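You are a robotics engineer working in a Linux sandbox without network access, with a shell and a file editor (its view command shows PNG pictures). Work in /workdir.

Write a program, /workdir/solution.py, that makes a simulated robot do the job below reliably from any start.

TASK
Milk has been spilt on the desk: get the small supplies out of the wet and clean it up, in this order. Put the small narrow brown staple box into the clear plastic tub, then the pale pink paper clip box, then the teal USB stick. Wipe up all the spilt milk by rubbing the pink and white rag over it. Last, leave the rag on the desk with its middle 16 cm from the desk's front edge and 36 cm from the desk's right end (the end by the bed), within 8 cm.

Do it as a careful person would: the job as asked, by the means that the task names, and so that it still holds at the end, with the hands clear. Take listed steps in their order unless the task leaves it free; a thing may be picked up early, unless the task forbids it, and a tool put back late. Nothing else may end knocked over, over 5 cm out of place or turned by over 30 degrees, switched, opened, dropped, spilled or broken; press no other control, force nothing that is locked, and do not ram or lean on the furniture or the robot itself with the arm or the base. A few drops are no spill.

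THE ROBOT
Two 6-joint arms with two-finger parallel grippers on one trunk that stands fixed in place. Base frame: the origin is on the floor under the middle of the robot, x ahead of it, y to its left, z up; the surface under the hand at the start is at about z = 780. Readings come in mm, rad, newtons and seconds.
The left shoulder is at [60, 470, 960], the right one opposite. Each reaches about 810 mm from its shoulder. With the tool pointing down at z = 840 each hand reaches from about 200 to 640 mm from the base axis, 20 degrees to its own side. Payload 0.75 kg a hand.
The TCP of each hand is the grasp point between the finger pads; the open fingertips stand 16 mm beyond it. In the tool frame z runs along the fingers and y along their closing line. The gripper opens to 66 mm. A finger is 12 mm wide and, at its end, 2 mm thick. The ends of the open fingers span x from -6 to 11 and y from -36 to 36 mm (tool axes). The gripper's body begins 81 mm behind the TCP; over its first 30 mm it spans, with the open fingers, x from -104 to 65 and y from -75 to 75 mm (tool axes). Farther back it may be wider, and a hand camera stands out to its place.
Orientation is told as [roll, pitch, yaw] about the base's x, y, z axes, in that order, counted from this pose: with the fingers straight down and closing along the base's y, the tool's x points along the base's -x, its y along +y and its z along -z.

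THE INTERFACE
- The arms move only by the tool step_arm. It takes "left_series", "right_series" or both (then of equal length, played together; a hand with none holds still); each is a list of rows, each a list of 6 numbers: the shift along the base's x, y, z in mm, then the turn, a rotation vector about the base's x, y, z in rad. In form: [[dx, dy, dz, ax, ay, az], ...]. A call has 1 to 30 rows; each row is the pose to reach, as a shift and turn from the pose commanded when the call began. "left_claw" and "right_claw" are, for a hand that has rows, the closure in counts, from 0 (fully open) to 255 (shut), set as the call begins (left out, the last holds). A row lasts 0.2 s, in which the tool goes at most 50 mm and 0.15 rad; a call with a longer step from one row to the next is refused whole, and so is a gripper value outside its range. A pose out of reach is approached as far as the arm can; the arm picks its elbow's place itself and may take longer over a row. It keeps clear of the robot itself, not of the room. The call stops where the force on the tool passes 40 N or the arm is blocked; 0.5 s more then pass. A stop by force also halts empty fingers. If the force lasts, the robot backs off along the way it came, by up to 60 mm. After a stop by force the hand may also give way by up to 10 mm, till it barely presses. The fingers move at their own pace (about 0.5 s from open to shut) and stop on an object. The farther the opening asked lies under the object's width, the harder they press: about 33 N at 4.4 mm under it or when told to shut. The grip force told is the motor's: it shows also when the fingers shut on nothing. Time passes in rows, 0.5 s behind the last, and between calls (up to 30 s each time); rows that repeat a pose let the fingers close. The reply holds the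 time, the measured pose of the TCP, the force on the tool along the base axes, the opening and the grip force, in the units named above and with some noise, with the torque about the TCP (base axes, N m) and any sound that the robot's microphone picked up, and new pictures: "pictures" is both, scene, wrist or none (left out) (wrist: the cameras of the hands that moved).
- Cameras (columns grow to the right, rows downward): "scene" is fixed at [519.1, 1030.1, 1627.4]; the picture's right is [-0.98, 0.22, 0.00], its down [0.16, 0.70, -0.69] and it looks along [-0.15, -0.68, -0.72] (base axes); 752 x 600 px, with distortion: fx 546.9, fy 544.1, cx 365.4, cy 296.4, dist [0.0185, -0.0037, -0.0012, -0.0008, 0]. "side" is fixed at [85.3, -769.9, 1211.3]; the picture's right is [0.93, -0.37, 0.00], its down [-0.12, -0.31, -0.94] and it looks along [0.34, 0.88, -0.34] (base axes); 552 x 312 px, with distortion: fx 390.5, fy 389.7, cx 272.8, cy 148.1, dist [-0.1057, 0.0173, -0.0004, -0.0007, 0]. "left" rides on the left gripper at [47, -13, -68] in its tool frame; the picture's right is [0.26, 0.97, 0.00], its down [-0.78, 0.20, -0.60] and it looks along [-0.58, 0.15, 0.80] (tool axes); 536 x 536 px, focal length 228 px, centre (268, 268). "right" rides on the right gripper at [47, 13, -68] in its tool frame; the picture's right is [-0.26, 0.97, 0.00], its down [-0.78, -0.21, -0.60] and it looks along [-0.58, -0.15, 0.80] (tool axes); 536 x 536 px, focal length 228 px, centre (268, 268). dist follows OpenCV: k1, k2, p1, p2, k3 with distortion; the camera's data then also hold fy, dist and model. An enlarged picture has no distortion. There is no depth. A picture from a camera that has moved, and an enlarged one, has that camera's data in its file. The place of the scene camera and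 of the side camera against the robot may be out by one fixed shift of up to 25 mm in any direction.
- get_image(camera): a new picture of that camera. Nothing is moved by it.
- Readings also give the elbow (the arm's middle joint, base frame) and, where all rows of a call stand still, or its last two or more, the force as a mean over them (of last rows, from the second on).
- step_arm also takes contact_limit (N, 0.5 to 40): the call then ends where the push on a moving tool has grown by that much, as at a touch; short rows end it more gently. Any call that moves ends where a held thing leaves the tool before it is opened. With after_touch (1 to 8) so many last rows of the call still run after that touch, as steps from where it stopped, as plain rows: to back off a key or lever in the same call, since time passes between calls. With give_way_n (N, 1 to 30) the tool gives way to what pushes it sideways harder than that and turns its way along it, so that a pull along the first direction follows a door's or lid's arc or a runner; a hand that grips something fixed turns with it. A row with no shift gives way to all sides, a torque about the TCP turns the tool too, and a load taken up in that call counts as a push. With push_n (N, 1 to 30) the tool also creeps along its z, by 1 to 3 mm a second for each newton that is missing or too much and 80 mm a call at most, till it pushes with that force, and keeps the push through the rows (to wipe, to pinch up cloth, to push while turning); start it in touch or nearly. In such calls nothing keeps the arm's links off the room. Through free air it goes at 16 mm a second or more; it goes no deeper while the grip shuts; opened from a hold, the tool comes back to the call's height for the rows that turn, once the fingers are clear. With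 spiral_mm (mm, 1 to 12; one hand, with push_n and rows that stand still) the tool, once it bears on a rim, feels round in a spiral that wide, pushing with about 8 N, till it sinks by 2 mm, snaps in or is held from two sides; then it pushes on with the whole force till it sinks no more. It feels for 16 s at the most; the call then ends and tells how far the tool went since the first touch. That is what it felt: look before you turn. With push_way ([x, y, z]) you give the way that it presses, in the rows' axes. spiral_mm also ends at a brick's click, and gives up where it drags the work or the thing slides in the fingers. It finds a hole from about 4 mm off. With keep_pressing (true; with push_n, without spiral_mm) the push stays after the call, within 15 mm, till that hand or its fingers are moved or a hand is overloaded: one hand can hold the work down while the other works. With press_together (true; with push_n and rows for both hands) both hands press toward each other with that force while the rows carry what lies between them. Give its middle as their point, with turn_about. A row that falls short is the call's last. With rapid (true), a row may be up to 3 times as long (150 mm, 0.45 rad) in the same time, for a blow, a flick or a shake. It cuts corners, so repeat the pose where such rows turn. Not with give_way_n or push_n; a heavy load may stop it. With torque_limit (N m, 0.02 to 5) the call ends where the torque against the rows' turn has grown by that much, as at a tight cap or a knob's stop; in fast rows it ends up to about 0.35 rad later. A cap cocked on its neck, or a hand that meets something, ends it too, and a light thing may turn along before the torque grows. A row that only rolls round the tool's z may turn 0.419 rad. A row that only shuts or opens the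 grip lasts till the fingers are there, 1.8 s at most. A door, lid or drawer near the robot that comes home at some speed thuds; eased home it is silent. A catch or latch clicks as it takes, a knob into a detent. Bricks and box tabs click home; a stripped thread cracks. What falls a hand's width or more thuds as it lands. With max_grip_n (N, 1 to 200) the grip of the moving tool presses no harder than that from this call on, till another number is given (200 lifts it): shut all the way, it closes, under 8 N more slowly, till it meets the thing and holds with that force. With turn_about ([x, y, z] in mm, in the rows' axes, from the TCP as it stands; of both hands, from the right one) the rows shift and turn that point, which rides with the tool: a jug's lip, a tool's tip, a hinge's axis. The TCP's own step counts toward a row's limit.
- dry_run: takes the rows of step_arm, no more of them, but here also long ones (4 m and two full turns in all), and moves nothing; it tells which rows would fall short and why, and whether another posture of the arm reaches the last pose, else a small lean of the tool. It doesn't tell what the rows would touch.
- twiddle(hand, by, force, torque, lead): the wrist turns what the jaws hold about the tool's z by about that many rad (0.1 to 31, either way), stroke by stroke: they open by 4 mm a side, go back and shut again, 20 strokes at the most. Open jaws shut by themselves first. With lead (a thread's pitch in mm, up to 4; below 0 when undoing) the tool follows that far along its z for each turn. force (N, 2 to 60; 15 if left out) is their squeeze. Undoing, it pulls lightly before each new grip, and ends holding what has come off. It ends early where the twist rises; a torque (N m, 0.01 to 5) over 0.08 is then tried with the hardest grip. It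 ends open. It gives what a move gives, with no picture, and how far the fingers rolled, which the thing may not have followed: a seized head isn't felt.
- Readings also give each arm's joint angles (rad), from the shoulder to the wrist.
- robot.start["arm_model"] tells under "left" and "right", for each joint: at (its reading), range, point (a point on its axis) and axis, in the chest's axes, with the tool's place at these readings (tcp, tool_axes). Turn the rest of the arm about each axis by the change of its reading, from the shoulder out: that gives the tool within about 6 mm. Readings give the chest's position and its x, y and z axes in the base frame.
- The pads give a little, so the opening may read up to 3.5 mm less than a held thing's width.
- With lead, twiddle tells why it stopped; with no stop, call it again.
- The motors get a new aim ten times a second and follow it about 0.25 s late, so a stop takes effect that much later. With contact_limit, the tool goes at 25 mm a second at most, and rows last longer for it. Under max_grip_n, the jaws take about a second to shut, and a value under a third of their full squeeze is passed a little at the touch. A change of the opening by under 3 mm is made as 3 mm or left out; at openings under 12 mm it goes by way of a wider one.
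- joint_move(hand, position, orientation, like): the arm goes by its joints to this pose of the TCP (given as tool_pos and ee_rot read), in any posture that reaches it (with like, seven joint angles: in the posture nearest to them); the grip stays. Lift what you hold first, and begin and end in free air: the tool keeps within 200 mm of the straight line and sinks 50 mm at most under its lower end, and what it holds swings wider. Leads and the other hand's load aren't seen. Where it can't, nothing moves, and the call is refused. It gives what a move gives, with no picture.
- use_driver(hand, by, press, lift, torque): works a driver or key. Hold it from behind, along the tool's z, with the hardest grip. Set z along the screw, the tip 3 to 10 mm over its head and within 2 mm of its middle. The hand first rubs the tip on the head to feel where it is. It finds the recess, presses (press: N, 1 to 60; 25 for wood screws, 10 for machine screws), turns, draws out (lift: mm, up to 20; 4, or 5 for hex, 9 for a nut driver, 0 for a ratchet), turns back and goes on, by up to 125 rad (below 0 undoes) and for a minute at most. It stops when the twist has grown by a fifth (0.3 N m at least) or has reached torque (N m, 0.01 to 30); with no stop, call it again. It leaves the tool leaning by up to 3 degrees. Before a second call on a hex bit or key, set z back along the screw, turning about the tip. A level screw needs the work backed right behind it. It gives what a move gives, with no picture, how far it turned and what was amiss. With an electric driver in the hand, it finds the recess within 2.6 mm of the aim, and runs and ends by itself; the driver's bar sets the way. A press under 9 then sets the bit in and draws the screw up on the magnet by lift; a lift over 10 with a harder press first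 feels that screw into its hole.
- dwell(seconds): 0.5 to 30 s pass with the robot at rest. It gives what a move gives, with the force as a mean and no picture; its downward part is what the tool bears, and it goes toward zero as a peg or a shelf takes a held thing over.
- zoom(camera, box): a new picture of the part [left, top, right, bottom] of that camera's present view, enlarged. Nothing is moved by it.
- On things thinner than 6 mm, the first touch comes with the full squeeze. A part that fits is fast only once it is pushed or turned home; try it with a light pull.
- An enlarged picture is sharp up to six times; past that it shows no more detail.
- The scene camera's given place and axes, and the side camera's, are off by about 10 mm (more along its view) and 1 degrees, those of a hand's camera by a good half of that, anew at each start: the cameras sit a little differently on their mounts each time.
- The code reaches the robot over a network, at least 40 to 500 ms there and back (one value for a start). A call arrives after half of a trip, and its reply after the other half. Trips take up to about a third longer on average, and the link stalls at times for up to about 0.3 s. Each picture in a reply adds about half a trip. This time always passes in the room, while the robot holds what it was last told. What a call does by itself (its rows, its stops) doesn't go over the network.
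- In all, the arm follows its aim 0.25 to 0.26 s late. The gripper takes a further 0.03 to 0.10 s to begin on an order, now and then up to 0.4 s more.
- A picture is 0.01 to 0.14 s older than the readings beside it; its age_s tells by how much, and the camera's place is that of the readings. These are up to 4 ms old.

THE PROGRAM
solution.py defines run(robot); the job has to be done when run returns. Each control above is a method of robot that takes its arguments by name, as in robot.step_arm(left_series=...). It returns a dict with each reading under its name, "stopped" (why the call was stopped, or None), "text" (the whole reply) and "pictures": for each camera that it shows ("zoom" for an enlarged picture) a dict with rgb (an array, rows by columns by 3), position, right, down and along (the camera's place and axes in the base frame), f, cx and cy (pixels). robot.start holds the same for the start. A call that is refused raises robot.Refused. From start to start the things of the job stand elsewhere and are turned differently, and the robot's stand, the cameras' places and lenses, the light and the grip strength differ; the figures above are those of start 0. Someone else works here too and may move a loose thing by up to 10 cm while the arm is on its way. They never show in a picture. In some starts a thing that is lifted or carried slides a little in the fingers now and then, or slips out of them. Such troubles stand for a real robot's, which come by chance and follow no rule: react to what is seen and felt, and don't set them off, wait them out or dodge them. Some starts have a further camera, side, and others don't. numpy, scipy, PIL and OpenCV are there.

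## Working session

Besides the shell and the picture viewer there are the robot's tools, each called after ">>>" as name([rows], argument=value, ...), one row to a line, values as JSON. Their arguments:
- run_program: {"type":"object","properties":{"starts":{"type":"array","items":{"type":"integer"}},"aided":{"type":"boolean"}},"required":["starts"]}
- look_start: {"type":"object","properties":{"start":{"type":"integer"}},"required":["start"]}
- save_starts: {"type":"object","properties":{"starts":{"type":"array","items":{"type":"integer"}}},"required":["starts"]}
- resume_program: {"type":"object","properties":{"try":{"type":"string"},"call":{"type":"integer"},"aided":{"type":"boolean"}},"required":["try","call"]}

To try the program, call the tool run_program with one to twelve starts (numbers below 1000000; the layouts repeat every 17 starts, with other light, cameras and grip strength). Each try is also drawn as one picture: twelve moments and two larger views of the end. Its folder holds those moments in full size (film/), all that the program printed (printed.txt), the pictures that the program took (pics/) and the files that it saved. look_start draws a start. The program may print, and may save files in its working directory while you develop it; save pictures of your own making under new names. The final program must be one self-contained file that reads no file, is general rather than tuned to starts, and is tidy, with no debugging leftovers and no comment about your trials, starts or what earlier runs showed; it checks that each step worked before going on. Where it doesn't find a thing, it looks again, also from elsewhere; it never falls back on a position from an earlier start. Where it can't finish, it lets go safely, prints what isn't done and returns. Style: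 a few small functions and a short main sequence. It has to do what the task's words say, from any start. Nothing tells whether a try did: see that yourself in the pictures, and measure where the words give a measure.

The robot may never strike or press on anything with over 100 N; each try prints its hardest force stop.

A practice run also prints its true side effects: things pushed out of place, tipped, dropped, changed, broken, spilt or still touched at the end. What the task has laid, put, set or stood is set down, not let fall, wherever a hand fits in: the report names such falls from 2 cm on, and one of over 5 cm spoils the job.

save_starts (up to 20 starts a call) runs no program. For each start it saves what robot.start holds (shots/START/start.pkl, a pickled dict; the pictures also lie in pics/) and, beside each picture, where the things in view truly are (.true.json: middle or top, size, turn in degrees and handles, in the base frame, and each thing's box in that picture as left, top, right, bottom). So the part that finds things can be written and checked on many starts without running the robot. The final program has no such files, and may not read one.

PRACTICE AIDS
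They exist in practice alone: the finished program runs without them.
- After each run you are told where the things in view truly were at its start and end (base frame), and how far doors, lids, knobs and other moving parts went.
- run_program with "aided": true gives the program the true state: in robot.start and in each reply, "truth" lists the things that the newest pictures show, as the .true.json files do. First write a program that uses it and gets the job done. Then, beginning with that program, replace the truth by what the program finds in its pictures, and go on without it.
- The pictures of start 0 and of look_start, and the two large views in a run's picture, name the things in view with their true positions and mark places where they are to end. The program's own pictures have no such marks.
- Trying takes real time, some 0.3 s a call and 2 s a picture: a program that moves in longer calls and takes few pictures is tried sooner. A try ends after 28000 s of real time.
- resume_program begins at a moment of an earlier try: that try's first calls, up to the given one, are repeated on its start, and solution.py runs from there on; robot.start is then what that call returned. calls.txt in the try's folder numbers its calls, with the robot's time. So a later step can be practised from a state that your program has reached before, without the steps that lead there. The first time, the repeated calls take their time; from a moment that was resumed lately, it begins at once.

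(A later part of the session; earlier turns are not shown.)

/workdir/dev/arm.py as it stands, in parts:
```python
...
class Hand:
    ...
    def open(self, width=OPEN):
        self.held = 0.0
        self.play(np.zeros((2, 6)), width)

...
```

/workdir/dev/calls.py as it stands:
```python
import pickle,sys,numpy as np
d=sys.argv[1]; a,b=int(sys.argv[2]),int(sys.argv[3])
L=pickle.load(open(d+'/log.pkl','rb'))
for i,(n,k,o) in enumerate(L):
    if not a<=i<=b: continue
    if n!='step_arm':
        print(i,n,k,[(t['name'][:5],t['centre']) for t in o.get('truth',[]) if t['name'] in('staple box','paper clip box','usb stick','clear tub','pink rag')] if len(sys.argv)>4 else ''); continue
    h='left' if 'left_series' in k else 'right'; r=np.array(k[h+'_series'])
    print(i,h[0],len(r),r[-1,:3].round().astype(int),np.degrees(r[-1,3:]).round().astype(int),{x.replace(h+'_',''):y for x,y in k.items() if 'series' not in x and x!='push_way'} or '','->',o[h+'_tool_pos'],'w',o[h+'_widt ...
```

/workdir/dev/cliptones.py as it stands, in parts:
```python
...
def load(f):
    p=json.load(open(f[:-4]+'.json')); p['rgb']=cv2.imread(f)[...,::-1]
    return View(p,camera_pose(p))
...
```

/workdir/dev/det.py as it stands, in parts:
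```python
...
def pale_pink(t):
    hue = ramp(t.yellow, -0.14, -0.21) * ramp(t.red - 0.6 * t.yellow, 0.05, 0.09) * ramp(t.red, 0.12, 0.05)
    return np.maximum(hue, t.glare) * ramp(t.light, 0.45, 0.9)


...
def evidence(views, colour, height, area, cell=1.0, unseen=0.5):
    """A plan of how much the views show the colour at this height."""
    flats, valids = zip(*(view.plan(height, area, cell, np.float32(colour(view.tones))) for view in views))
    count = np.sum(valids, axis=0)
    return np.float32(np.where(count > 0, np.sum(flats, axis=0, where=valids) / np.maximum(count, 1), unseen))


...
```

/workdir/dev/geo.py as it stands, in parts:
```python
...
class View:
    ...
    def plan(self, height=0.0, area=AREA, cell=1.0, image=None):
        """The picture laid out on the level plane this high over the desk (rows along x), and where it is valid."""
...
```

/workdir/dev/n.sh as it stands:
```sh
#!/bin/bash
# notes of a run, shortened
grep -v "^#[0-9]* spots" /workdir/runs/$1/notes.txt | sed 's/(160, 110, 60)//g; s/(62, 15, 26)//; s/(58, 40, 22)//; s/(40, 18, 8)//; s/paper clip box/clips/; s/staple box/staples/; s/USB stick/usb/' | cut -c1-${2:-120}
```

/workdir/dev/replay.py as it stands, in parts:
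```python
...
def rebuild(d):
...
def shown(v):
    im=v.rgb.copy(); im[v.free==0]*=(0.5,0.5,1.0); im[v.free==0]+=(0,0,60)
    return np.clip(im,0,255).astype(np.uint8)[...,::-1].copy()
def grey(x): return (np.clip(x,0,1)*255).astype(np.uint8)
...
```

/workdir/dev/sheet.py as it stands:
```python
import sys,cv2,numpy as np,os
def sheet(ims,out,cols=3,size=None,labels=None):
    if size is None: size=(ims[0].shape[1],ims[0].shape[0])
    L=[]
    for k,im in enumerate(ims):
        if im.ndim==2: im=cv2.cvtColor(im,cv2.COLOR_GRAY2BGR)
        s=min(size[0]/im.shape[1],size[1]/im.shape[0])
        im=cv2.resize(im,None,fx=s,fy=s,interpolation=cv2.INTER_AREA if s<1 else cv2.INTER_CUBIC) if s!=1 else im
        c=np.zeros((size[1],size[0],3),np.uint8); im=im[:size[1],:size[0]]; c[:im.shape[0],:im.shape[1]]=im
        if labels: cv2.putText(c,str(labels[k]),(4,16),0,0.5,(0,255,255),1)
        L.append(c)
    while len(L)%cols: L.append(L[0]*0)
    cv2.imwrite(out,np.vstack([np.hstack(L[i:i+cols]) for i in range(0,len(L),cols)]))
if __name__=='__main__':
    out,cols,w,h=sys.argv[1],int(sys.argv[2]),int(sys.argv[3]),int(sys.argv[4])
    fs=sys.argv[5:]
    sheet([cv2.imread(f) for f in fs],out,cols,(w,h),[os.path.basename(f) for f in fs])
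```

>>> run_program(starts=[786238], aided=true)

```text
start 786238: the program ran to its end; ended at 356 s after 267 calls; force stops 0; side effects: none; picture: runs/035_start786238/film.png
truly, at the start (base frame, mm): staple box middle [452.0, -22.0, 793.0], turned 47.0 degrees; clear tub middle [382.0, 189.0, 810.0], turned -101.0 degrees; paper clip box middle [334.0, -35.0, 791.0], turned 159.0 degrees; usb stick middle [275.0, -1.0, 784.0], turned -90.0 degrees; pink rag middle [569.0, -267.0, 788.0], its own corners [[487.0, -201.0, 781.0], [535.0, -323.0, 781.0], [646.0, -342.0, 785.0], [647.0, -190.0, 781.0]], 46% lying open; front desk strip top [355.0, 285.0, 780.0], turned -90.0 degrees; near power lead middle [586.0, 304.0, 786.0]; crumpled plastic bag middle [596.0, 288.0, 784.0], its own corners [[509.0, 391.0, 787.0], [519.0, 202.0, 780.0], [680.0, 184.0, 781.0], [678.0, 384.0, 780.0]], 80% lying open; near lead plug middle [609.0, 283.0, 800.0], turned 35.0 degrees; video lead middle [657.0, 104.0, 784.0]; bottom paper sheet middle [688.0, 63.0, 805.0], its own corners [[576.0, 154.0, 794.0], [589.0, -42.0, 795.0], [800.0, -28.0, 816.0], [786.0, 168.0, 815.0]], 100% lying open; top paper sheet middle [689.0, 65.0, 806.0], its own corners [[574.0, 151.0, 794.0], [594.0, -44.0, 796.0], [804.0, -22.0, 817.0], [783.0, 173.0, 815.0]], 100% lying open; middle paper sheet middle [690.0, 65.0, 806.0], its own corners [[572.0, 148.0, 794.0], [598.0, -46.0, 797.0], [808.0, -17.0, 817.0], [781.0, 177.0, 815.0]], 100% lying open; lower blue folder cover middle [674.0, -12.0, 796.0], turned to -0.0 degrees (shut 0.0, open 178.0); lower blue folder middle [673.0, -13.0, 794.0], turned -86.0 degrees; near video lead plug middle [687.0, 231.0, 788.0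], turned 172.0 degrees
truly, at the end (base frame, mm): staple box middle [417.0, 184.0, 797.0], turned 80.0 degrees; clear tub middle [382.0, 189.0, 810.0], turned -101.0 degrees; paper clip box middle [334.0, -35.0, 791.0], turned 159.0 degrees; usb stick middle [275.0, -1.0, 784.0], turned -90.0 degrees; pink rag middle [569.0, -267.0, 788.0], its own corners [[487.0, -201.0, 781.0], [535.0, -323.0, 781.0], [646.0, -342.0, 785.0], [647.0, -190.0, 781.0]], 46% lying open; front desk strip top [355.0, 285.0, 780.0], turned -90.0 degrees; lower blue folder cover middle [674.0, -12.0, 796.0], turned to -0.0 degrees (shut 0.0, open 178.0); near power lead middle [586.0, 304.0, 786.0]; lower blue folder middle [673.0, -13.0, 794.0], turned -86.0 degrees; upper blue folder cover middle [689.0, -5.0, 801.0], turned to -0.0 degrees (shut 0.0, open 178.0); upper blue folder middle [688.0, -6.0, 799.0], turned -86.0 degrees; crumpled plastic bag middle [596.0, 288.0, 784.0], its own corners [[509.0, 391.0, 787.0], [519.0, 202.0, 780.0], [680.0, 184.0, 781.0], [678.0, 384.0, 780.0]], 80% lying open; bottom paper sheet middle [688.0, 63.0, 805.0], its own corners [[576.0, 154.0, 794.0], [589.0, -42.0, 795.0], [800.0, -28.0, 816.0], [786.0, 168.0, 815.0]], 100% lying open; top paper sheet middle [689.0, 65.0, 806.0], its own corners [[574.0, 151.0, 794.0], [594.0, -44.0, 796.0], [804.0, -22.0, 817.0], [783.0, 173.0, 815.0]], 100% lying open; middle paper sheet middle [690.0, 65.0, 806.0], its own corners [[572.0, 148.0, 794.0], [598.0, -46.0, 797.0], [808.0, -17.0, 817.0], [781.0, 177.0, 815.0]], 100% lying open; video lead middle [657.0, 104.0, 784.0]
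truly, parts that move: lower blue folder cover turns from 0 (shut) to 178 (open) degrees: -0 at the start, -0 to -0 on the way, -0 at the end; socket one switch turns from -11 (shut) to 11 (open) degrees: -11 at the start, -11 to -11 on the way, -11 at the end; upper blue folder cover turns from 0 (shut) to 178 (open) degrees: -0 at the start, -0 to -0 on the way, -0 at the end; yellow folder cover turns from 0 (shut) to 178 (open) degrees: -0 at the start, -0 to -0 on the way, -0 at the end; number pad dot key slides from 0 (shut) to 3 (open) mm: -0 at the start, -0 to -0 on the way, -0 at the end; number pad zero key slides from 0 (shut) to 3 (open) mm: -0 at the start, -0 to -0 on the way, -0 at the end; number pad enter key slides from 0 (shut) to 3 (open) mm: -0 at the start, -0 to -0 on the way, -0 at the end; right key slides from 0 (shut) to 3 (open) mm: -0 at the start, -0 to -0 on the way, -0 at the end
Could not put the paper clip box into the tub: it doesn't stay in the hand. Not done: put the paper clip box into the tub; put the USB stick into the tub
```

```bash
cd /workdir; dev/n.sh 035_start786238 150 | head -48; python3 dev/calls.py runs/035_start786238 70 108 | cut -c1-200
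```

```text
#19 sees staples S([453.0 -26.0] 47.0  0.63)
#22 MISS staples S([363.0 -116.0] 357.0  0.00) [400.0, -95.0, 793.0]
#22 sees staples S([363.0 -116.0] 357.0  0.00)
#27 MISS staples S([263.0 -216.0] 357.0  0.00) [400.0, -95.0, 793.0]
#27 sees staples S([263.0 -216.0] 357.0  0.00)
#29 sees staples S([400.0 -100.0] 48.0  0.60)
#31 sees staples S([401.0 -100.0] 48.0  0.69)
#35 sees staples S([401.0 -100.0] 48.0  0.59)
#37 sees staples S([401.0 -100.0] 48.0  0.58)
#39 sees staples S([397.0 -101.0] 47.0  0.44)
#41 down [393.5 -101.5 803.7] A(397.0 -101.0 805.0 47.0 20.0)
#52 set 14.2 [390.6 48.4 805.4] A(390 47 803.0 57.4 20.0)
#59 sees tub S([382.0 185.5] 169.0  0.75)
#59 in tub staples S([272.0 75.0] 357.0  0.00) [86.9 129.5]
#61 sees staples S([395.0 51.0] 59.0  0.71)
#63 sees staples S([394.0 51.0] 58.0  0.71)
#66 sees staples S([395.0 51.0] 59.0  0.72)
#68 sees staples S([395.0 51.0] 58.0  0.70)
#70 down [395.1 50.4 808.1] A(395.0 51.0 805.0 -122.0 0.00)
#76 tub S([382.0 185.5] 169.0  0.75) S([383.5 185.5] 169.0  0.46)
#82 set 14.2 [423.8 179.1 812.7] A(424.1 177.3 806.0 -101.0 0.00)
#88 sees tub S([382.0 185.5] 169.0  0.76)
#88 in tub staples S([418.0 180.0] 80.0  0.69) [-36.4 -1.5]
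#90 sees clips S([334.0 -39.0] 69.0  0.86)
#93 sees clips S([334.0 -39.0] 69.0  0.62)
#95 MISS clips S([334.0 -40.5] 68.0  0.27) [334.0, -35.0, 791.0]
#95 sees clips S([334.0 -40.5] 68.0  0.27)
#101 sees clips S([334.0 -40.0] 69.0  0.83)
#104 sees clips S([334.0 -40.0] 69.0  0.86)
#106 sees clips S([334.0 -40.0] 69.0  0.63)
#109 MISS clips S([334.0 -40.0] 68.0  0.25) [334.0, -35.0, 791.0]
#109 sees clips S([334.0 -40.0] 68.0  0.25)
#115 sees clips S([334.0 -39.5] 69.0  0.86)
#119 sees clips S([334.0 -39.0] 69.0  0.88)
#122 sees clips S([334.0 -39.0] 69.0  0.60)
#126 MISS clips S([334.0 -40.5] 69.0  0.25) [334.0, -35.0, 791.0]
#126 sees clips S([334.0 -40.5] 69.0  0.25)
#132 sees clips S([334.0 -40.0] 68.0  0.85)
#135 sees clips S([334.0 -40.0] 69.0  0.87)
#137 sees clips S([334.0 -40.0] 68.0  0.66)
#140 MISS clips S([334.0 -40.0] 68.0  0.25) [334.0, -35.0, 791.0]
#140 sees clips S([334.0 -40.0] 68.0  0.25)
#146 sees clips S([334.0 -39.5] 69.0  0.85)
#149 sees clips S([334.0 -39.0] 69.0  0.87)
#151 sees clips S([334.0 -40.5] 68.0  0.64)
#153 MISS clips S([334.0 -40.0] 69.0  0.25) [334.0, -35.0, 791.0]
#153 sees clips S([334.0 -40.0] 69.0  0.25)
#159 sees clips S([334.0 -39.5] 69.0  0.86)
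70 l 2 [  1  -1 -24] [-1  0 -1]  -> [393.2, 55.2, 805.4] w 39.0 0.1 F [ 2 -4  5] 101.0  
71 l 4 [0 0 0] [0 0 0] {'max_grip_n': 12, 'claw': 255} -> [391.8, 56.7, 801.3] w 14.2 10.6 F [-11  13   2] 103.6  
72 l 4 [ 1 -1 96] [0 0 0]  -> [390.8, 57.4, 871.0] w 14.2 10.9 F [ 2  2 -8] 104.9  
73 l 2 [ 2 -2 26] [-2 -2  0]  -> [393.1, 54.2, 898.9] w 14.2 9.9 F [ 2 -3 -8] 105.9  
74 l 4 [ 29 128  -2] [ 0  0 21]  -> [423.0, 177.4, 904.7] w 14.2 10.2 F [ 16 -14  -1] 107.2  
75 l 1 [-1  5 -7] [0 0 1]  -> [420.4, 183.7, 899.4] w 14.2 10.3 F [ 15 -14  -2] 108.0  
76 get_image {'camera': 'left'} 
77 l 1 [  1  -4 -27] [1 0 0]  -> [425.9, 180.7, 892.5] w 14.2 10.4 F [ 3 -2  6] 109.7  
78 l 1 [ -4  -1 -20] [ 1  2 -1]  -> [423.4, 180.9, 872.1] w 14.2 10.0 F [ 3 -1  4] 110.4  
79 l 12 [0 0 0] [0 0 0] {'push_n': 5} -> [422.4, 180.1, 833.9] w 14.2 10.7 F [1 1 6] 113.4  
80 l 12 [0 0 0] [0 0 0] {'push_n': 5} -> [423.8, 179.4, 811.5] w 14.2 10.6 F [ 0  1 10] 116.3  
81 l 12 [0 0 0] [0 0 0] {'push_n': 5} -> [423.8, 179.3, 811.4] w 14.2 10.5 F [ 5 -2 10] 119.3  
82 l 1 [ 0  0 10] [0 0 0]  -> [421.2, 181.5, 811.3] w 14.2 10.4 F [ 2 -1  1] 120.1  
83 l 2 [0 0 0] [0 0 0] {'claw': 173} -> [420.9, 181.9, 811.2] w 21.3 0.1 F [3 0 0] 121.2  
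84 l 3 [ 1 -2 87] [0 0 0]  -> [418.6, 182.2, 881.2] w 21.3 0.1 F [ 0  2 -9] 122.4  
85 l 1 [ 3 -2 17] [-1 -2  0]  -> [422.2, 178.5, 898.7] w 21.3 0.1 F [ 0  1 -9] 123.1  
86 l 2 [0 0 0] [0 0 0] {'claw': 0} -> [423.5, 177.6, 902.1] w 65.9 0.0 F [11 -9 -3] 124.5  
87 l 4 [-38 -42 140] [0 0 0]  -> [390.8, 131.6, 1050.5] w 65.9 0.1 F [ -9  11 -10] 126.1  
88 get_image {'camera': 'left'} 
89 l 6 [ -54 -159 -154] [ -5   2 -10]  -> [333.8, -25.9, 901.7] w 65.9 0.0 F [-9 18 -1] 129.8  
90 get_image {'camera': 'left'} 
91 l 2 [  1  -5 -45] [0 0 0]  -> [335.8, -31.3, 862.8] w 65.9 0.1 F [ 2 -5  6] 131.4  
92 l 1 [-1  1 -6] [1 0 0]  -> [334.8, -30.0, 855.4] w 65.9 0.0 F [-5 10  3] 132.3  
93 get_image {'camera': 'left'} 
94 l 1 [ -1  -2 -27] [0 0 0]  -> [332.6, -31.7, 830.7] w 65.9 0.1 F [ 3 -4  5] 133.6  
95 get_image {'camera': 'left'} 
96 l 2 [ 1  0 66] [0 0 0]  -> [329.6, -29.2, 867.0] w 65.9 0.1 F [-3  2 -7] 135.1  
97 l 1 [ 4 -3 29] [-3 -2  0]  -> [333.8, -34.8, 894.3] w 65.9 0.0 F [-1  1 -8] 135.8  
98 l 2 [0 0 0] [0 0 0] {'claw': 0} -> [334.1, -34.7, 895.2] w 65.9 0.0 F [ 3 -6 -6] 136.8  
99 l 14 [-35 419 171] [  5   3 111]  -> [304.3, 381.3, 1089.0] w 65.9 0.1 F [ 9 -5  2] 140.2  
100 r 8 [ 44 293 -27] [ 0 -6 58]  -> [350.3, -59.3, 1077.8] w 65.9 0.0 F [-13 -19 -11] 142.3  
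101 get_image {'camera': 'right'} 
102 r 8 [ -52 -286   -9] [ -2   6 -54]  -> [301.0, -335.6, 1073.4] w 65.9 0.0 F [12  7  4] 145.5  
103 l 14 [  31 -409 -193] [  -9   -2 -110]  -> [330.8, -23.7, 899.7] w 65.9 0.1 F [-13  22  -3] 148.8  
104 get_image {'camera': 'left'} 
105 l 2 [  4  -8 -43] [ 3 -2 -1]  -> [333.8, -31.7, 855.5] w 65.9 0.1 F [-14  25  -1] 150.3  
106 get_image {'camera': 'left'} 
107 l 1 [  0  -2 -27] [ 0 -1  1]  -> [336.3, -36.7, 833.8] w 65.9 0.1 F [ 3 -5  6] 151.6  
108 l 1 [-2  3 -6] [1 1 0]  -> [333.7, -32.1, 824.5] w 65.9 0.0 F [ 5 -8  5] 152.3  
```

```bash
cd /workdir/dev; cat > t36.py <<'E'
from replay import *
import pickle
d='/workdir/runs/035_start786238'
L=pickle.load(open(d+'/log.pkl','rb')); pickle.dump(L[:97],open('/tmp/x/log.pkl','wb')) if os.makedirs('/tmp/x',exist_ok=True) is None else 0
desk,V=rebuild('/tmp/x')
print(desk.left.beige,desk.right.beige)
ims=[];lab=[]
for i in (90,93,95):
    v=V[i]; a=(284,384,-90,10)
    ims+=[shown(v),np.dstack([grey(pale_pink(v.tones))]*3),np.dstack([grey(v.tones.light/1.5)]*3),np.dstack([grey(evidence([v],pale_pink,22,a))]*3)]; lab+=[i,'pink','light','plan']
    r=(322,346,-58,-20)
    for n in v.tones._fields:
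        f,ok=v.plan(22,r,1,np.float32(getattr(v.tones,n))); print(i,n,np.percentile(f[ok],[10,50,90]).round(2),end=' | ')
    f,ok=v.plan(22,r); print(np.median(f[ok],axis=0))
sheet(ims,'/workdir/view/a.png',4,(380,380),lab)
E
python3 t36.py
```

```text
[0.125 0.205] [0.105 0.205]
90 red [-0.06 -0.05 -0.03] | 90 yellow [-0.28 -0.27 -0.26] | 90 light [0.99 1.1  1.13] | 90 ink [0.   0.01 0.1 ] | 90 sheen [0.   0.01 0.07] | 90 glare [0. 0. 0.] | [183.03906 169.32666 179.91016]
93 red [-0.05 -0.03 -0.01] | 93 yellow [-0.27 -0.25 -0.23] | 93 light [0.62 0.72 1.07] | 93 ink [0.   0.01 0.1 ] | 93 sheen [0.   0.01 0.06] | 93 glare [0. 0. 0.] | [138.37646 125.77734 130.62207]
95 red [-0.04 -0.03 -0.01] | 95 yellow [-0.26 -0.24 -0.22] | 95 light [0.5  0.58 0.74] | 95 ink [0.   0.01 0.13] | 95 sheen [0.   0.01 0.07] | 95 glare [0. 0. 0.] | [111.125   100.79443 104.04004]
```

View /workdir/view/a.png

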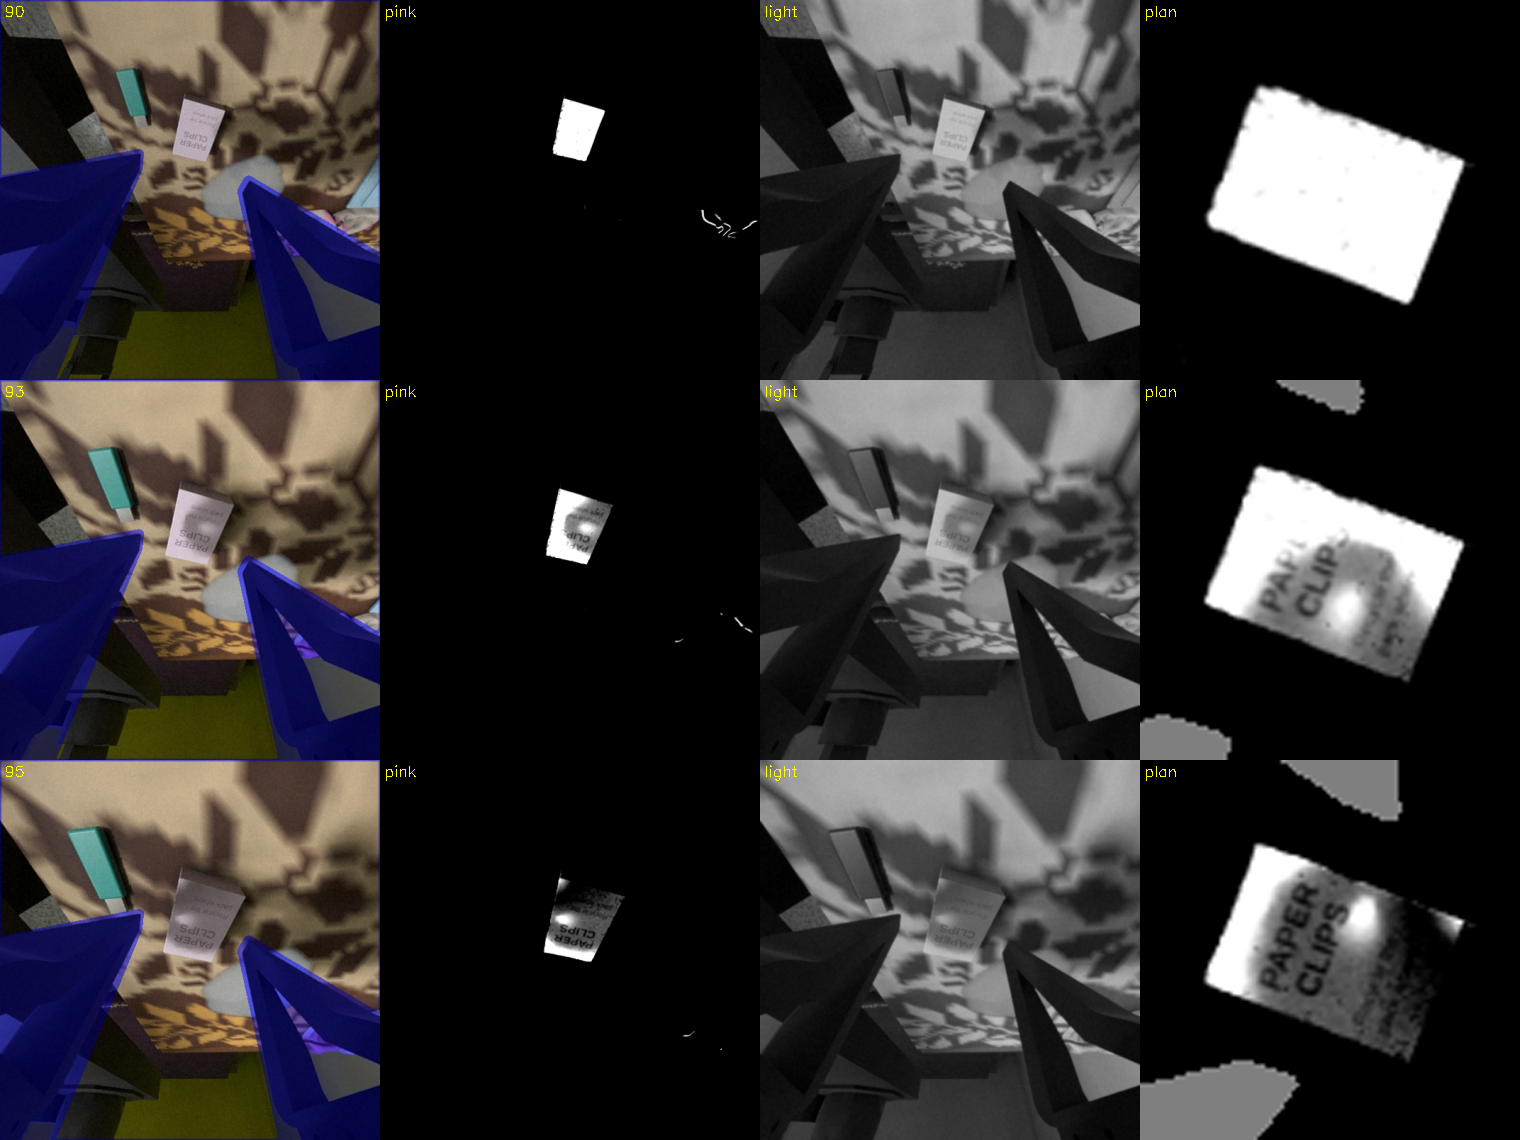

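```bash
cd /workdir; for s in 301587 416448; do echo == $s; sed -n 28,150p runs/034_start$s/calls.txt | awk '{printf "%s:%s%s ", $1,$2,($4=="get_image"?"I":"")}'; echo; ls runs/034_start$s/pics | grep png | sed 's/.png//' | tr '\n' ' '; echo; done
```

```text
== 301587
28:50.5 29:51.4 30:54.3 31:57.1 32:57.3I 33:59.1 34:59.9 35:63.0 36:66.1 37:69.2 38:72.2 39:73.1 40:74.2 41:75.4 42:76.7 43:78.4 44:78.5I 45:83.7 46:86.9 47:87.1I 48:88.7 49:89.7 50:89.9I 51:91.3 52:92.2 53:92.3I 54:94.0 55:95.2 56:96.1 57:100.8 58:102.0 59:102.9 60:104.4 61:107.1 62:108.2 63:108.4I 64:112.0 65:112.1I 66:113.5 67:114.4 68:115.2 69:116.1 70:116.2I 71:117.6 72:118.5 73:118.6I 74:120.2 75:121.0 76:122.0 77:122.8 78:123.7 79:124.9 80:125.8 81:126.8 82:129.3 83:129.4I 84:131.5 85:131.6I 86:133.8 87:133.9I 88:136.0 89:136.2I 90:138.3 91:138.5I 92:141.7 93:142.6 94:142.7I 95:144.3 96:144.5I 97:145.9 98:146.1I 99:147.6 100:148.7 101:149.5 102:150.4 103:151.2 104:152.3 105:153.2 106:154.3 107:156.8 108:156.9I 109:158.9 110:159.1I 111:161.3 112:161.4I 113:163.5 114:163.6I 115:165.7 116:165.9I 117:169.1 118:170.0 119:170.1I 120:171.7 121:171.8I 122:173.2 123:173.3I 124:174.9 125:175.9 126:176.8 127:177.7 128:178.5 129:179.8 130:180.7 131:181.7 132:184.2 133:184.4I 134:186.4 135:186.6I 136:188.9 137:189.1I 138:191.2 139:191.3I 140:193.4 141:193.6I 142:195.6 143:195.8I 144:198.9 145:199.1I 146:200.7 147:201.6 148:201.8I 149:203.3 150:204.2 
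000_left 000_right 000_scene 000_side 002_left 004_left 007_left 009_left 011_right 014_right 016_right 018_right 022_left 025_left 028_left 038_left 054_left 058_left 062_left 065_left 078_left 080_left 086_left 089_left 101_left 103_left 106_left 108_left 110_left 114_left 116_left 118_left 129_left 132_left 134_left 136_left 138_left 142_left 144_left 146_left 157_left 159_left 162_left 164_left 166_left 168_left 171_left 174_left 179_left 182_left 184_left 189_left 192_left 194_left 196_left 207_left 209_left 211_left 213_left 215_left 217_left 220_left 223_left 225_left 236_left 238_left 240_left 243_left 245_left 251_left 253_left 255_left 257_left 259_left 261_left 263_left 267_left 269_left 279_left 282_left 284_left 286_left 288_left 290_left 292_left 294_left 296_left 307_left 309_left 311_left 313_left 316_left 318_left 320_left 322_left 324_left 335_left 337_left 339_left 341_left 343_left 345_left 
== 416448
28:55.6 29:57.1 30:58.2 31:59.2 32:60.2 33:61.4 34:62.4 35:65.8 36:69.0 37:72.2 38:75.4 39:76.4 40:78.1 41:79.6 42:80.6 43:82.1 44:85.3 45:87.7 46:88.0I 47:93.2 48:94.3 49:95.3 50:95.6I 51:97.8 52:98.8 53:100.0 54:100.4I 55:102.6 56:102.9I 57:105.5 58:106.9 59:110.1 60:111.8 61:113.0 62:115.4 63:116.4 64:117.5 65:117.8I 66:120.0 67:123.2 68:126.4 69:129.6 70:132.9 71:134.0 72:135.2 73:136.6 74:138.1 75:139.9 76:140.2I 77:144.2 78:145.3 79:145.6I 80:147.3 81:147.6I 82:149.2 83:149.5I 84:151.3 85:152.6 86:156.0 87:157.6 88:158.7 89:161.7 90:163.1 91:164.9 92:165.2I 93:170.5 94:170.9I 95:172.3 96:173.3 97:173.7I 98:175.2 99:175.5I 100:178.6 101:180.1 102:183.3 103:186.5 104:187.5 105:191.0 106:192.8 107:193.8 108:196.4 109:197.5 110:197.8I 111:199.8 112:203.0 113:206.2 114:209.5 115:212.7 116:215.9 117:219.1 118:220.2 119:221.6 120:223.0 121:224.4 122:226.2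 123:226.5I 124:232.4 125:234.6 126:234.9I 127:237.0 128:237.4I 129:238.8 130:239.8 131:240.3I 132:241.6 133:244.8 134:248.0 135:251.7 136:253.3 137:254.3 138:255.8 139:258.1 140:259.1 141:262.3 142:265.5 143:267.9 144:270.3 145:272.8 146:275.2 147:277.6 148:280.1 149:282.5 150:284.1 
000_left 000_right 000_scene 000_side 002_left 004_left 007_left 009_left 011_right 014_right 016_right 019_right 023_right 025_right 028_right 057_left 062_left 067_left 069_left 080_left 094_left 098_left 100_left 102_left 113_left 116_left 119_left 121_left 134_left 149_left 153_right 155_right 158_right 185_left 207_left 229_left 240_right 
```

>>> run_program(starts=[301587,416448], aided=true)

```text
start 301587: the program ran to its end; ended at 216 s after 125 calls; force stops 0; side effects: none; picture: runs/036_start301587/film.png
truly, at the start (base frame, mm): staple box middle [403.0, 170.0, 793.0], turned 58.0 degrees; clear tub middle [359.0, 324.0, 810.0], turned 49.0 degrees; paper clip box middle [243.0, 169.0, 791.0], turned 140.0 degrees; usb stick middle [275.0, 49.0, 784.0], turned -90.0 degrees; pink rag middle [569.0, -217.0, 788.0], its own corners [[487.0, -151.0, 781.0], [535.0, -273.0, 781.0], [646.0, -292.0, 785.0], [647.0, -140.0, 781.0]], 46% lying open; front desk strip top [355.0, 335.0, 780.0], turned -90.0 degrees
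truly, at the end (base frame, mm): staple box middle [373.0, 310.0, 797.0], turned -130.0 degrees; clear tub middle [344.0, 336.0, 810.0], turned 49.0 degrees; paper clip box middle [350.0, 328.0, 795.0], turned -43.0 degrees; usb stick middle [315.0, 367.0, 788.0], turned -53.0 degrees; pink rag middle [569.0, -217.0, 788.0], its own corners [[487.0, -151.0, 781.0], [535.0, -273.0, 781.0], [646.0, -292.0, 785.0], [647.0, -140.0, 781.0]], 46% lying open; front desk strip top [355.0, 335.0, 780.0], turned -90.0 degrees; near power lead middle [586.0, 353.0, 786.0]; crumpled plastic bag middle [596.0, 338.0, 784.0], its own corners [[509.0, 441.0, 787.0], [519.0, 252.0, 780.0], [680.0, 234.0, 781.0], [678.0, 433.0, 780.0]], 80% lying open; near lead plug middle [609.0, 333.0, 800.0], turned 35.0 degrees; near lead connector middle [654.0, 368.0, 789.0], turned -174.0 degrees; small bubble wrap scrap middle [665.0, 395.0, 798.0], its own corners [[611.0, 410.0, 790.0], [646.0, 342.0, 809.0], [718.0, 381.0, 787.0], [681.0, 448.0, 783.0]], 95% lying open; near video lead plug middle [687.0, 281.0, 788.0], turned 172.0 degrees; large bubble wrap middle [683.0, 539.0, 805.0], its own corners [[530.0, 653.0, 842.0], [504.0, 472.0, 820.0], [831.0, 404.0, 830.0], [865.0, 622.0, 838.0]], 86% lying open; far video lead plug middle [715.0, 433.0, 787.0], turned -22.0 degrees; far lead connector middle [699.0, 249.0, 789.0], turned 178.0 degrees; video lead middle [657.0, 154.0, 784.0]
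truly, parts that move: lower blue folder cover turns from 0 (shut) to 178 (open) degrees: -0 at the start, -0 to -0 on the way, -0 at the end; upper blue folder cover turns from 0 (shut) to 178 (open) degrees: -0 at the start, -0 to -0 on the way, -0 at the end; left key slides from 0 (shut) to 3 (open) mm: -0 at the start, -0 to -0 on the way, -0 at the end; right ctrl key slides from 0 (shut) to 3 (open) mm: -0 at the start, -0 to -0 on the way, -0 at the end; down key slides from 0 (shut) to 3 (open) mm: -0 at the start, -0 to -0 on the way, -0 at the end; right key slides from 0 (shut) to 3 (open) mm: -0 at the start, -0 to -0 on the way, -0 at the end; number pad zero key slides from 0 (shut) to 3 (open) mm: -0 at the start, -0 to -0 on the way, -0 at the end; number pad dot key slides from 0 (shut) to 3 (open) mm: -0 at the start, -0 to -0 on the way, -0 at the end

start 416448: the program ran to its end; ended at 236 s after 134 calls; force stops 0; side effects: none; picture: runs/036_start416448/film.png
truly, at the start (base frame, mm): staple box middle [456.0, -22.0, 793.0], turned 74.0 degrees; clear tub middle [306.0, 330.0, 810.0], turned -102.0 degrees; paper clip box middle [255.0, 164.0, 791.0], turned -10.0 degrees; usb stick middle [275.0, -1.0, 784.0], turned -90.0 degrees; pink rag middle [569.0, -267.0, 788.0], its own corners [[487.0, -201.0, 781.0], [535.0, -323.0, 781.0], [646.0, -342.0, 785.0], [647.0, -190.0, 781.0]], 46% lying open; front desk strip top [355.0, 285.0, 780.0], turned -90.0 degrees; near power lead middle [586.0, 304.0, 786.0]; crumpled plastic bag middle [596.0, 288.0, 784.0], its own corners [[509.0, 391.0, 787.0], [519.0, 202.0, 780.0], [680.0, 184.0, 781.0], [678.0, 384.0, 780.0]], 80% lying open; near lead plug middle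 [609.0, 283.0, 800.0], turned 35.0 degrees; video lead middle [657.0, 104.0, 784.0]; bottom paper sheet middle [688.0, 63.0, 805.0], its own corners [[576.0, 154.0, 794.0], [589.0, -42.0, 795.0], [800.0, -28.0, 816.0], [786.0, 168.0, 815.0]], 100% lying open; top paper sheet middle [689.0, 65.0, 806.0], its own corners [[574.0, 151.0, 794.0], [594.0, -44.0, 796.0], [804.0, -22.0, 817.0], [783.0, 173.0, 815.0]], 100% lying open; middle paper sheet middle [690.0, 65.0, 806.0], its own corners [[572.0, 148.0, 794.0], [598.0, -46.0, 797.0], [808.0, -17.0, 817.0], [781.0, 177.0, 815.0]], 100% lying open; lower blue folder cover middle [674.0, -12.0, 796.0], turned to -0.0 degrees (shut 0.0, open 178.0); lower blue folder middle [673.0, -13.0, 794.0], turned -86.0 degrees; upper blue folder cover middle [689.0, -5.0, 801.0], turned to -0.0 degrees (shut 0.0, open 178.0)
truly, at the end (base frame, mm): staple box middle [330.0, 322.0, 797.0], turned 78.0 degrees; clear tub middle [295.0, 333.0, 810.0], turned -102.0 degrees; paper clip box middle [288.0, 330.0, 795.0], turned -12.0 degrees; usb stick middle [247.0, 331.0, 788.0], turned -127.0 degrees; pink rag middle [569.0, -267.0, 788.0], its own corners [[487.0, -201.0, 781.0], [535.0, -323.0, 781.0], [646.0, -342.0, 785.0], [647.0, -190.0, 781.0]], 46% lying open; front desk strip top [355.0, 285.0, 780.0], turned -90.0 degrees; near power lead middle [586.0, 304.0, 786.0]; crumpled plastic bag middle [596.0, 288.0, 784.0], its own corners [[509.0, 391.0, 787.0], [519.0, 202.0, 780.0], [680.0, 184.0, 781.0], [678.0, 384.0, 780.0]], 80% lying open; near lead plug middle [609.0, 283.0, 800.0], turned 35.0 degrees; near lead connector middle [654.0, 318.0, 789.0], turned -174.0 degrees; small bubble wrap scrap middle [665.0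, 345.0, 798.0], its own corners [[611.0, 360.0, 790.0], [646.0, 292.0, 809.0], [718.0, 331.0, 787.0], [681.0, 398.0, 783.0]], 95% lying open
truly, parts that move: lower blue folder cover turns from 0 (shut) to 178 (open) degrees: -0 at the start, -0 to -0 on the way, -0 at the end; upper blue folder cover turns from 0 (shut) to 178 (open) degrees: -0 at the start, -0 to -0 on the way, -0 at the end; socket one switch turns from -11 (shut) to 11 (open) degrees: -11 at the start, -11 to -11 on the way, -11 at the end; yellow folder cover turns from 0 (shut) to 178 (open) degrees: -0 at the start, -0 to -0 on the way, -0 at the end; right ctrl key slides from 0 (shut) to 3 (open) mm: -0 at the start, -0 to -0 on the way, -0 at the end; number pad dot key slides from 0 (shut) to 3 (open) mm: -0 at the start, -0 to -0 on the way, -0 at the end; number pad zero key slides from 0 (shut) to 3 (open) mm: -0 at the start, -0 to -0 on the way, -0 at the end; number pad enter key slides from 0 (shut) to 3 (open) mm: -0 at the start, -0 to -0 on the way, -0 at the end
```

```bash
cd /workdir; for s in 301587 416448; do echo == $s; dev/n.sh 036_start$s 150 | grep -v "sees staples"; done; python3 dev/calls.py runs/036_start301587 53 82 t | cut -c1-200 | sed "s/('stapl[^)]*), ('clear[^)]*), //"
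```

```text
== 301587
#26 down [400.3 169.4 806.5] A(401.0 169.0 805.0 -122.0 0.00)
#28 STOPPED stopped in row 4 (left hand): the held thing left the tool; the commanded pose is now the measured one
#28 SLIP [397.6 171.9 882.9]
#34 sees tub S([357.5 322.5] 140.0  0.61)
#34 in tub staples S([247.0 212.0] 357.0  0.00) [13.6 155.7]
#44 down [394.8 173.5 807.5] A(394.0 175.0 805.0 -121.0 0.00)
#50 tub S([357.5 322.5] 140.0  0.61) S([357.5 322.5] 139.0  0.46)
#57 set 14.3 [387.6 296.8 808.5] A(390.3 295.0 806.0 50.0 0.00)
#62 sees tub S([356.0 322.5] 139.0  0.66)
#62 in tub staples S([384.0 297.0] 231.0  0.65) [-37.9 0.88]
#65 sees clips S([240.5 166.5] 50.0  0.87)
#68 sees clips S([242.0 167.5] 51.0  0.77)
#70 sees clips S([242.0 167.0] 51.0  0.65)
#72 down [245.7 166.5 805.8] A(245.0 167.0 805.0 -129.0 0.00)
#78 tub S([356.0 322.5] 139.0  0.66) S([356.0 322.5] 139.0  0.39)
#85 set 39.4 [350.0 327.0 809.1] A(353.2 324.9 806.0 49.0 0.00)
#90 sees tub S([356.0 322.5] 139.0  0.68)
#90 in tub staples S([384.0 298.0] 230.0  0.68) [-37.2 0.12]
#90 in tub clips S([348.0 327.5] 48.0  0.87) [9.3 1.5]
#93 sees usb S([275.0 54.0] 90.0  0.85)
#97 sees usb S([273.5 54.0] 90.0  0.84)
#100 sees usb S([273.5 54.0] 90.0  0.84)
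#105 down [271.8 56.0 797.2] A(273.5 54.0 800.0 -90.0 0.00)
#111 tub S([356.0 322.5] 139.0  0.68) S([356.0 324.0] 139.0  0.43)
#120 set 17.4 [314.3 357.5 801.4] A(318.5 355.1 806.0 49.0 0.00)
#125 sees tub S([341.0 334.5] 139.0  0.69)
#125 in tub staples S([371.0 308.0] 231.0  0.67) [-40.0 0.32]
#125 in tub clips S([348.0 326.0] 47.0  0.84) [-10.9 1.8]
#125 in tub usb S([309.0 360.5] 48.0  0.62) [41.2 1.4]
== 416448
#25 down [459.5 -24.5 804.1] A(460.0 -22.0 805.0 75.0 20.0)
#36 set 14.4 [412.6 55.8 803.2] A(411 56 803.0 56.3 20.0)
#59 down [410.5 58.0 804.1] A(410.0 57.0 805.0 -123.0 0.00)
#66 tub S([305.0 330.0] 168.0  0.65) S([305.0 332.0] 168.0  0.43)
#72 set 14.4 [344.2 322.1 807.0] A(347.0 321.1 806.0 -102.0 0.00)
#77 sees tub S([305.0 330.5] 169.0  0.73)
#77 in tub staples S([340.0 320.0] 78.0  0.84) [-36.4 3.6]
#80 sees clips S([254.0 163.0] 80.0  0.84)
#82 sees clips S([254.0 163.0] 81.0  0.68)
#84 MISS clips S([255.5 163.0] 80.0  0.39) [255.0, 164.0, 791.0]
#84 sees clips S([255.5 163.0] 80.0  0.39)
#86 down [257.0 163.1 805.7] A(255.5 163.0 805.0 -100.0 0.00)
#92 tub S([305.0 330.5] 169.0  0.73) S([306.5 332.0] 168.0  0.32)
#99 set 39.5 [295.6 332.9 809.7] A(300.3 331.4 806.0 -101.0 0.00)
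#104 sees tub S([305.0 330.5] 169.0  0.74)
#104 in tub staples S([340.0 320.0] 78.0  0.84) [-36.4 3.6]
#104 in tub clips S([291.0 329.5] 78.0  0.85) [13.6 3.7]
#106 sees usb S([276.5 3.0] 90.0  0.88)
#109 sees usb S([276.5 3.0] 90.0  0.88)
#111 sees usb S([276.5 3.0] 90.0  0.87)
#116 down [277.6 3.1 797.7] A(276.5 3.0 800.0 -90.0 0.00)
#122 tub S([305.0 330.5] 169.0  0.74) S([305.0 332.0] 168.0  0.37)
#129 set 17.5 [252.0 342.5 813.1] A(256.2 340.0 806.0 -101.0 0.00)
#134 sees tub S([293.0 333.5] 170.0  0.71)
#134 in tub staples S([329.0 323.0] 78.0  0.80) [-37.3 4.1]
#134 in tub clips S([285.5 331.0] 78.0  0.85) [7.0 3.8]
#134 in tub usb S([246.5 338.5] 78.0  0.54) [46.7 3.2]
53 l 12 [0 0 0] [0 0 0] {'push_n': 5} -> [391.0, 300.7, 845.1] w 14.3 9.9 F [ 3 -3  6] 91.5  
54 l 12 [0 0 0] [0 0 0] {'push_n': 5} -> [390.9, 301.2, 818.3] w 14.3 10.1 F [ 4 -2  5] 94.6  
55 l 12 [0 0 0] [0 0 0] {'push_n': 5} -> [391.9, 300.8, 808.4] w 14.3 11.0 F [1 0 9] 97.7  
56 l 12 [0 0 0] [0 0 0] {'push_n': 5} -> [391.9, 300.8, 808.4] w 14.3 10.1 F [-1 -1 10] 100.8  
57 l 1 [ 0  0 10] [0 0 0]  -> [388.5, 302.2, 808.2] w 14.3 10.8 F [ 0  0 -4] 101.6  
58 l 2 [0 0 0] [0 0 0] {'claw': 172} -> [387.9, 303.0, 808.3] w 21.1 0.2 F [ 2  0 -3] 102.9  
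59 l 3 [ 3 -3 91] [-1 -1  0]  -> [389.5, 299.9, 892.6] w 21.1 0.0 F [-2  1 -9] 104.2  
60 l 2 [0 0 0] [0 0 0] {'claw': 0} -> [389.9, 299.4, 894.2] w 66.0 0.1 F [ 0 -1 -8] 105.6  
61 l 5 [ -7  75 149] [ 0 -1  0]  -> [388.4, 370.5, 1041.7] w 66.0 0.1 F [ 0 -1 -9] 107.3  
62 get_image {'camera': 'left'} [('paper', [243.0, 169.0, 791.0]), ('usb s', [275.0, 49.0, 784.0]), ('pink ', [569.0, -217.0, 788.0]
63 l 12 [-74 -97 -69] [  0   1 -91]  -> [312.9, 277.3, 988.3] w 66.0 0.0 F [2 0 7] 112.3  
64 l 12 [ -69 -105  -87] [ -2   0 -90]  -> [241.9, 176.9, 899.5] w 66.0 0.0 F [-5 10  2] 115.4  
65 get_image {'camera': 'left'} [('paper', [243.0, 169.0, 791.0]), ('usb s', [275.0, 49.0, 784.0]), ('pink ', [569.0, -217.0, 788.0]
66 l 2 [  2  -6 -40] [-3 -1  0]  -> [246.4, 166.7, 863.0] w 66.0 0.1 F [ 1 -3  6] 117.0  
67 l 1 [-3  5 -4] [1 0 1]  -> [244.2, 171.7, 857.0] w 66.0 0.0 F [ 3 -3  6] 118.0  
68 get_image {'camera': 'left'} [('paper', [243.0, 169.0, 791.0]), ('usb s', [275.0, 49.0, 784.0]), ('pink ', [569.0, -217.0, 788.0]
69 l 1 [  1   1 -24] [0 1 1]  -> [243.9, 171.0, 834.2] w 66.0 0.0 F [ 1 -2  5] 119.4  
70 get_image {'camera': 'left'} [('paper', [243.0, 169.0, 791.0]), ('usb s', [275.0, 49.0, 784.0]), ('pink ', [569.0, -217.0, 788.0]
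71 l 2 [0 0 0] [0 0 0] {'claw': 7} -> [243.8, 171.3, 832.6] w 66.0 0.0 F [0 0 5] 121.0  
72 l 3 [  0   1 -28] [ 0 -2  0]  -> [244.2, 172.0, 805.7] w 66.0 0.1 F [ 3 -3  7] 122.4  
73 l 4 [0 0 0] [0 0 0] {'max_grip_n': 12, 'claw': 255} -> [243.1, 172.7, 803.9] w 39.4 10.4 F [ 2 -4  8] 125.3  
74 l 4 [26  0 96] [0 0 0]  -> [265.1, 176.7, 887.4] w 39.4 10.0 F [ -2   1 -10] 126.7  
75 l 1 [ 4 -4 12] [-2 -1  0]  -> [270.4, 172.9, 899.5] w 39.4 9.9 F [-2  0 -9] 127.6  
76 l 12 [40 79  0] [ 0 -1 89]  -> [314.3, 245.4, 903.9] w 39.4 10.5 F [10 -9 -4] 130.7  
77 l 12 [37 85 -4] [-3  0 89]  -> [350.7, 332.0, 901.7] w 39.4 10.2 F [13 -6 -1] 133.7  
78 get_image {'camera': 'left'} [('paper', [351.0, 331.0, 889.0]), ('usb s', [275.0, 49.0, 784.0]), ('pink ', [569.0, -217.0, 788.0]
79 l 1 [  4  -2 -28] [-3  1  0]  -> [355.8, 329.6, 884.1] w 39.4 10.3 F [ 2 -1  6] 135.5  
80 l 1 [ -1   1 -11] [ 1  1 -1]  -> [355.0, 330.8, 873.2] w 39.4 10.1 F [2 0 6] 136.3  
81 l 12 [0 0 0] [0 0 0] {'push_n': 5} -> [355.2, 331.1, 850.1] w 39.4 10.2 F [ 2 -1  7] 139.4  
82 l 12 [0 0 0] [0 0 0] {'push_n': 5} -> [355.4, 330.9, 826.3] w 39.4 10.6 F [ 4 -1  5] 142.5  
```

```bash
cd /workdir; P=runs/034_start301587/pics; Q=runs/034_start416448/pics; python3 dev/sheet.py view/a.png 6 300 300 $P/{058,062,065,078,080,086,089,101,103,106,108,110}_left.png $Q/{094,098,100,102,113,116}_left.png; sed -n 54,64p runs/034_start301587/calls.txt | tr '\n' ';'; cat $P/065_left.json | head -c 600
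```

```text
54 94.0 s step_arm;55 95.2 s step_arm;56 96.1 s step_arm;57 100.8 s step_arm;58 102.0 s step_arm;59 102.9 s step_arm;60 104.4 s step_arm;61 107.1 s step_arm;62 108.2 s step_arm;63 108.4 s get_image;64 112.0 s step_arm;{"position": [276.2, 225.8, 909.2], "right": [0.9217, -0.3618, -0.1402], "down": [-0.1986, -0.7503, 0.6305], "along": [-0.3333, -0.5532, -0.7634], "f": 227.6, "cx": 268.0, "cy": 268.0, "age_s": 0.023}
```

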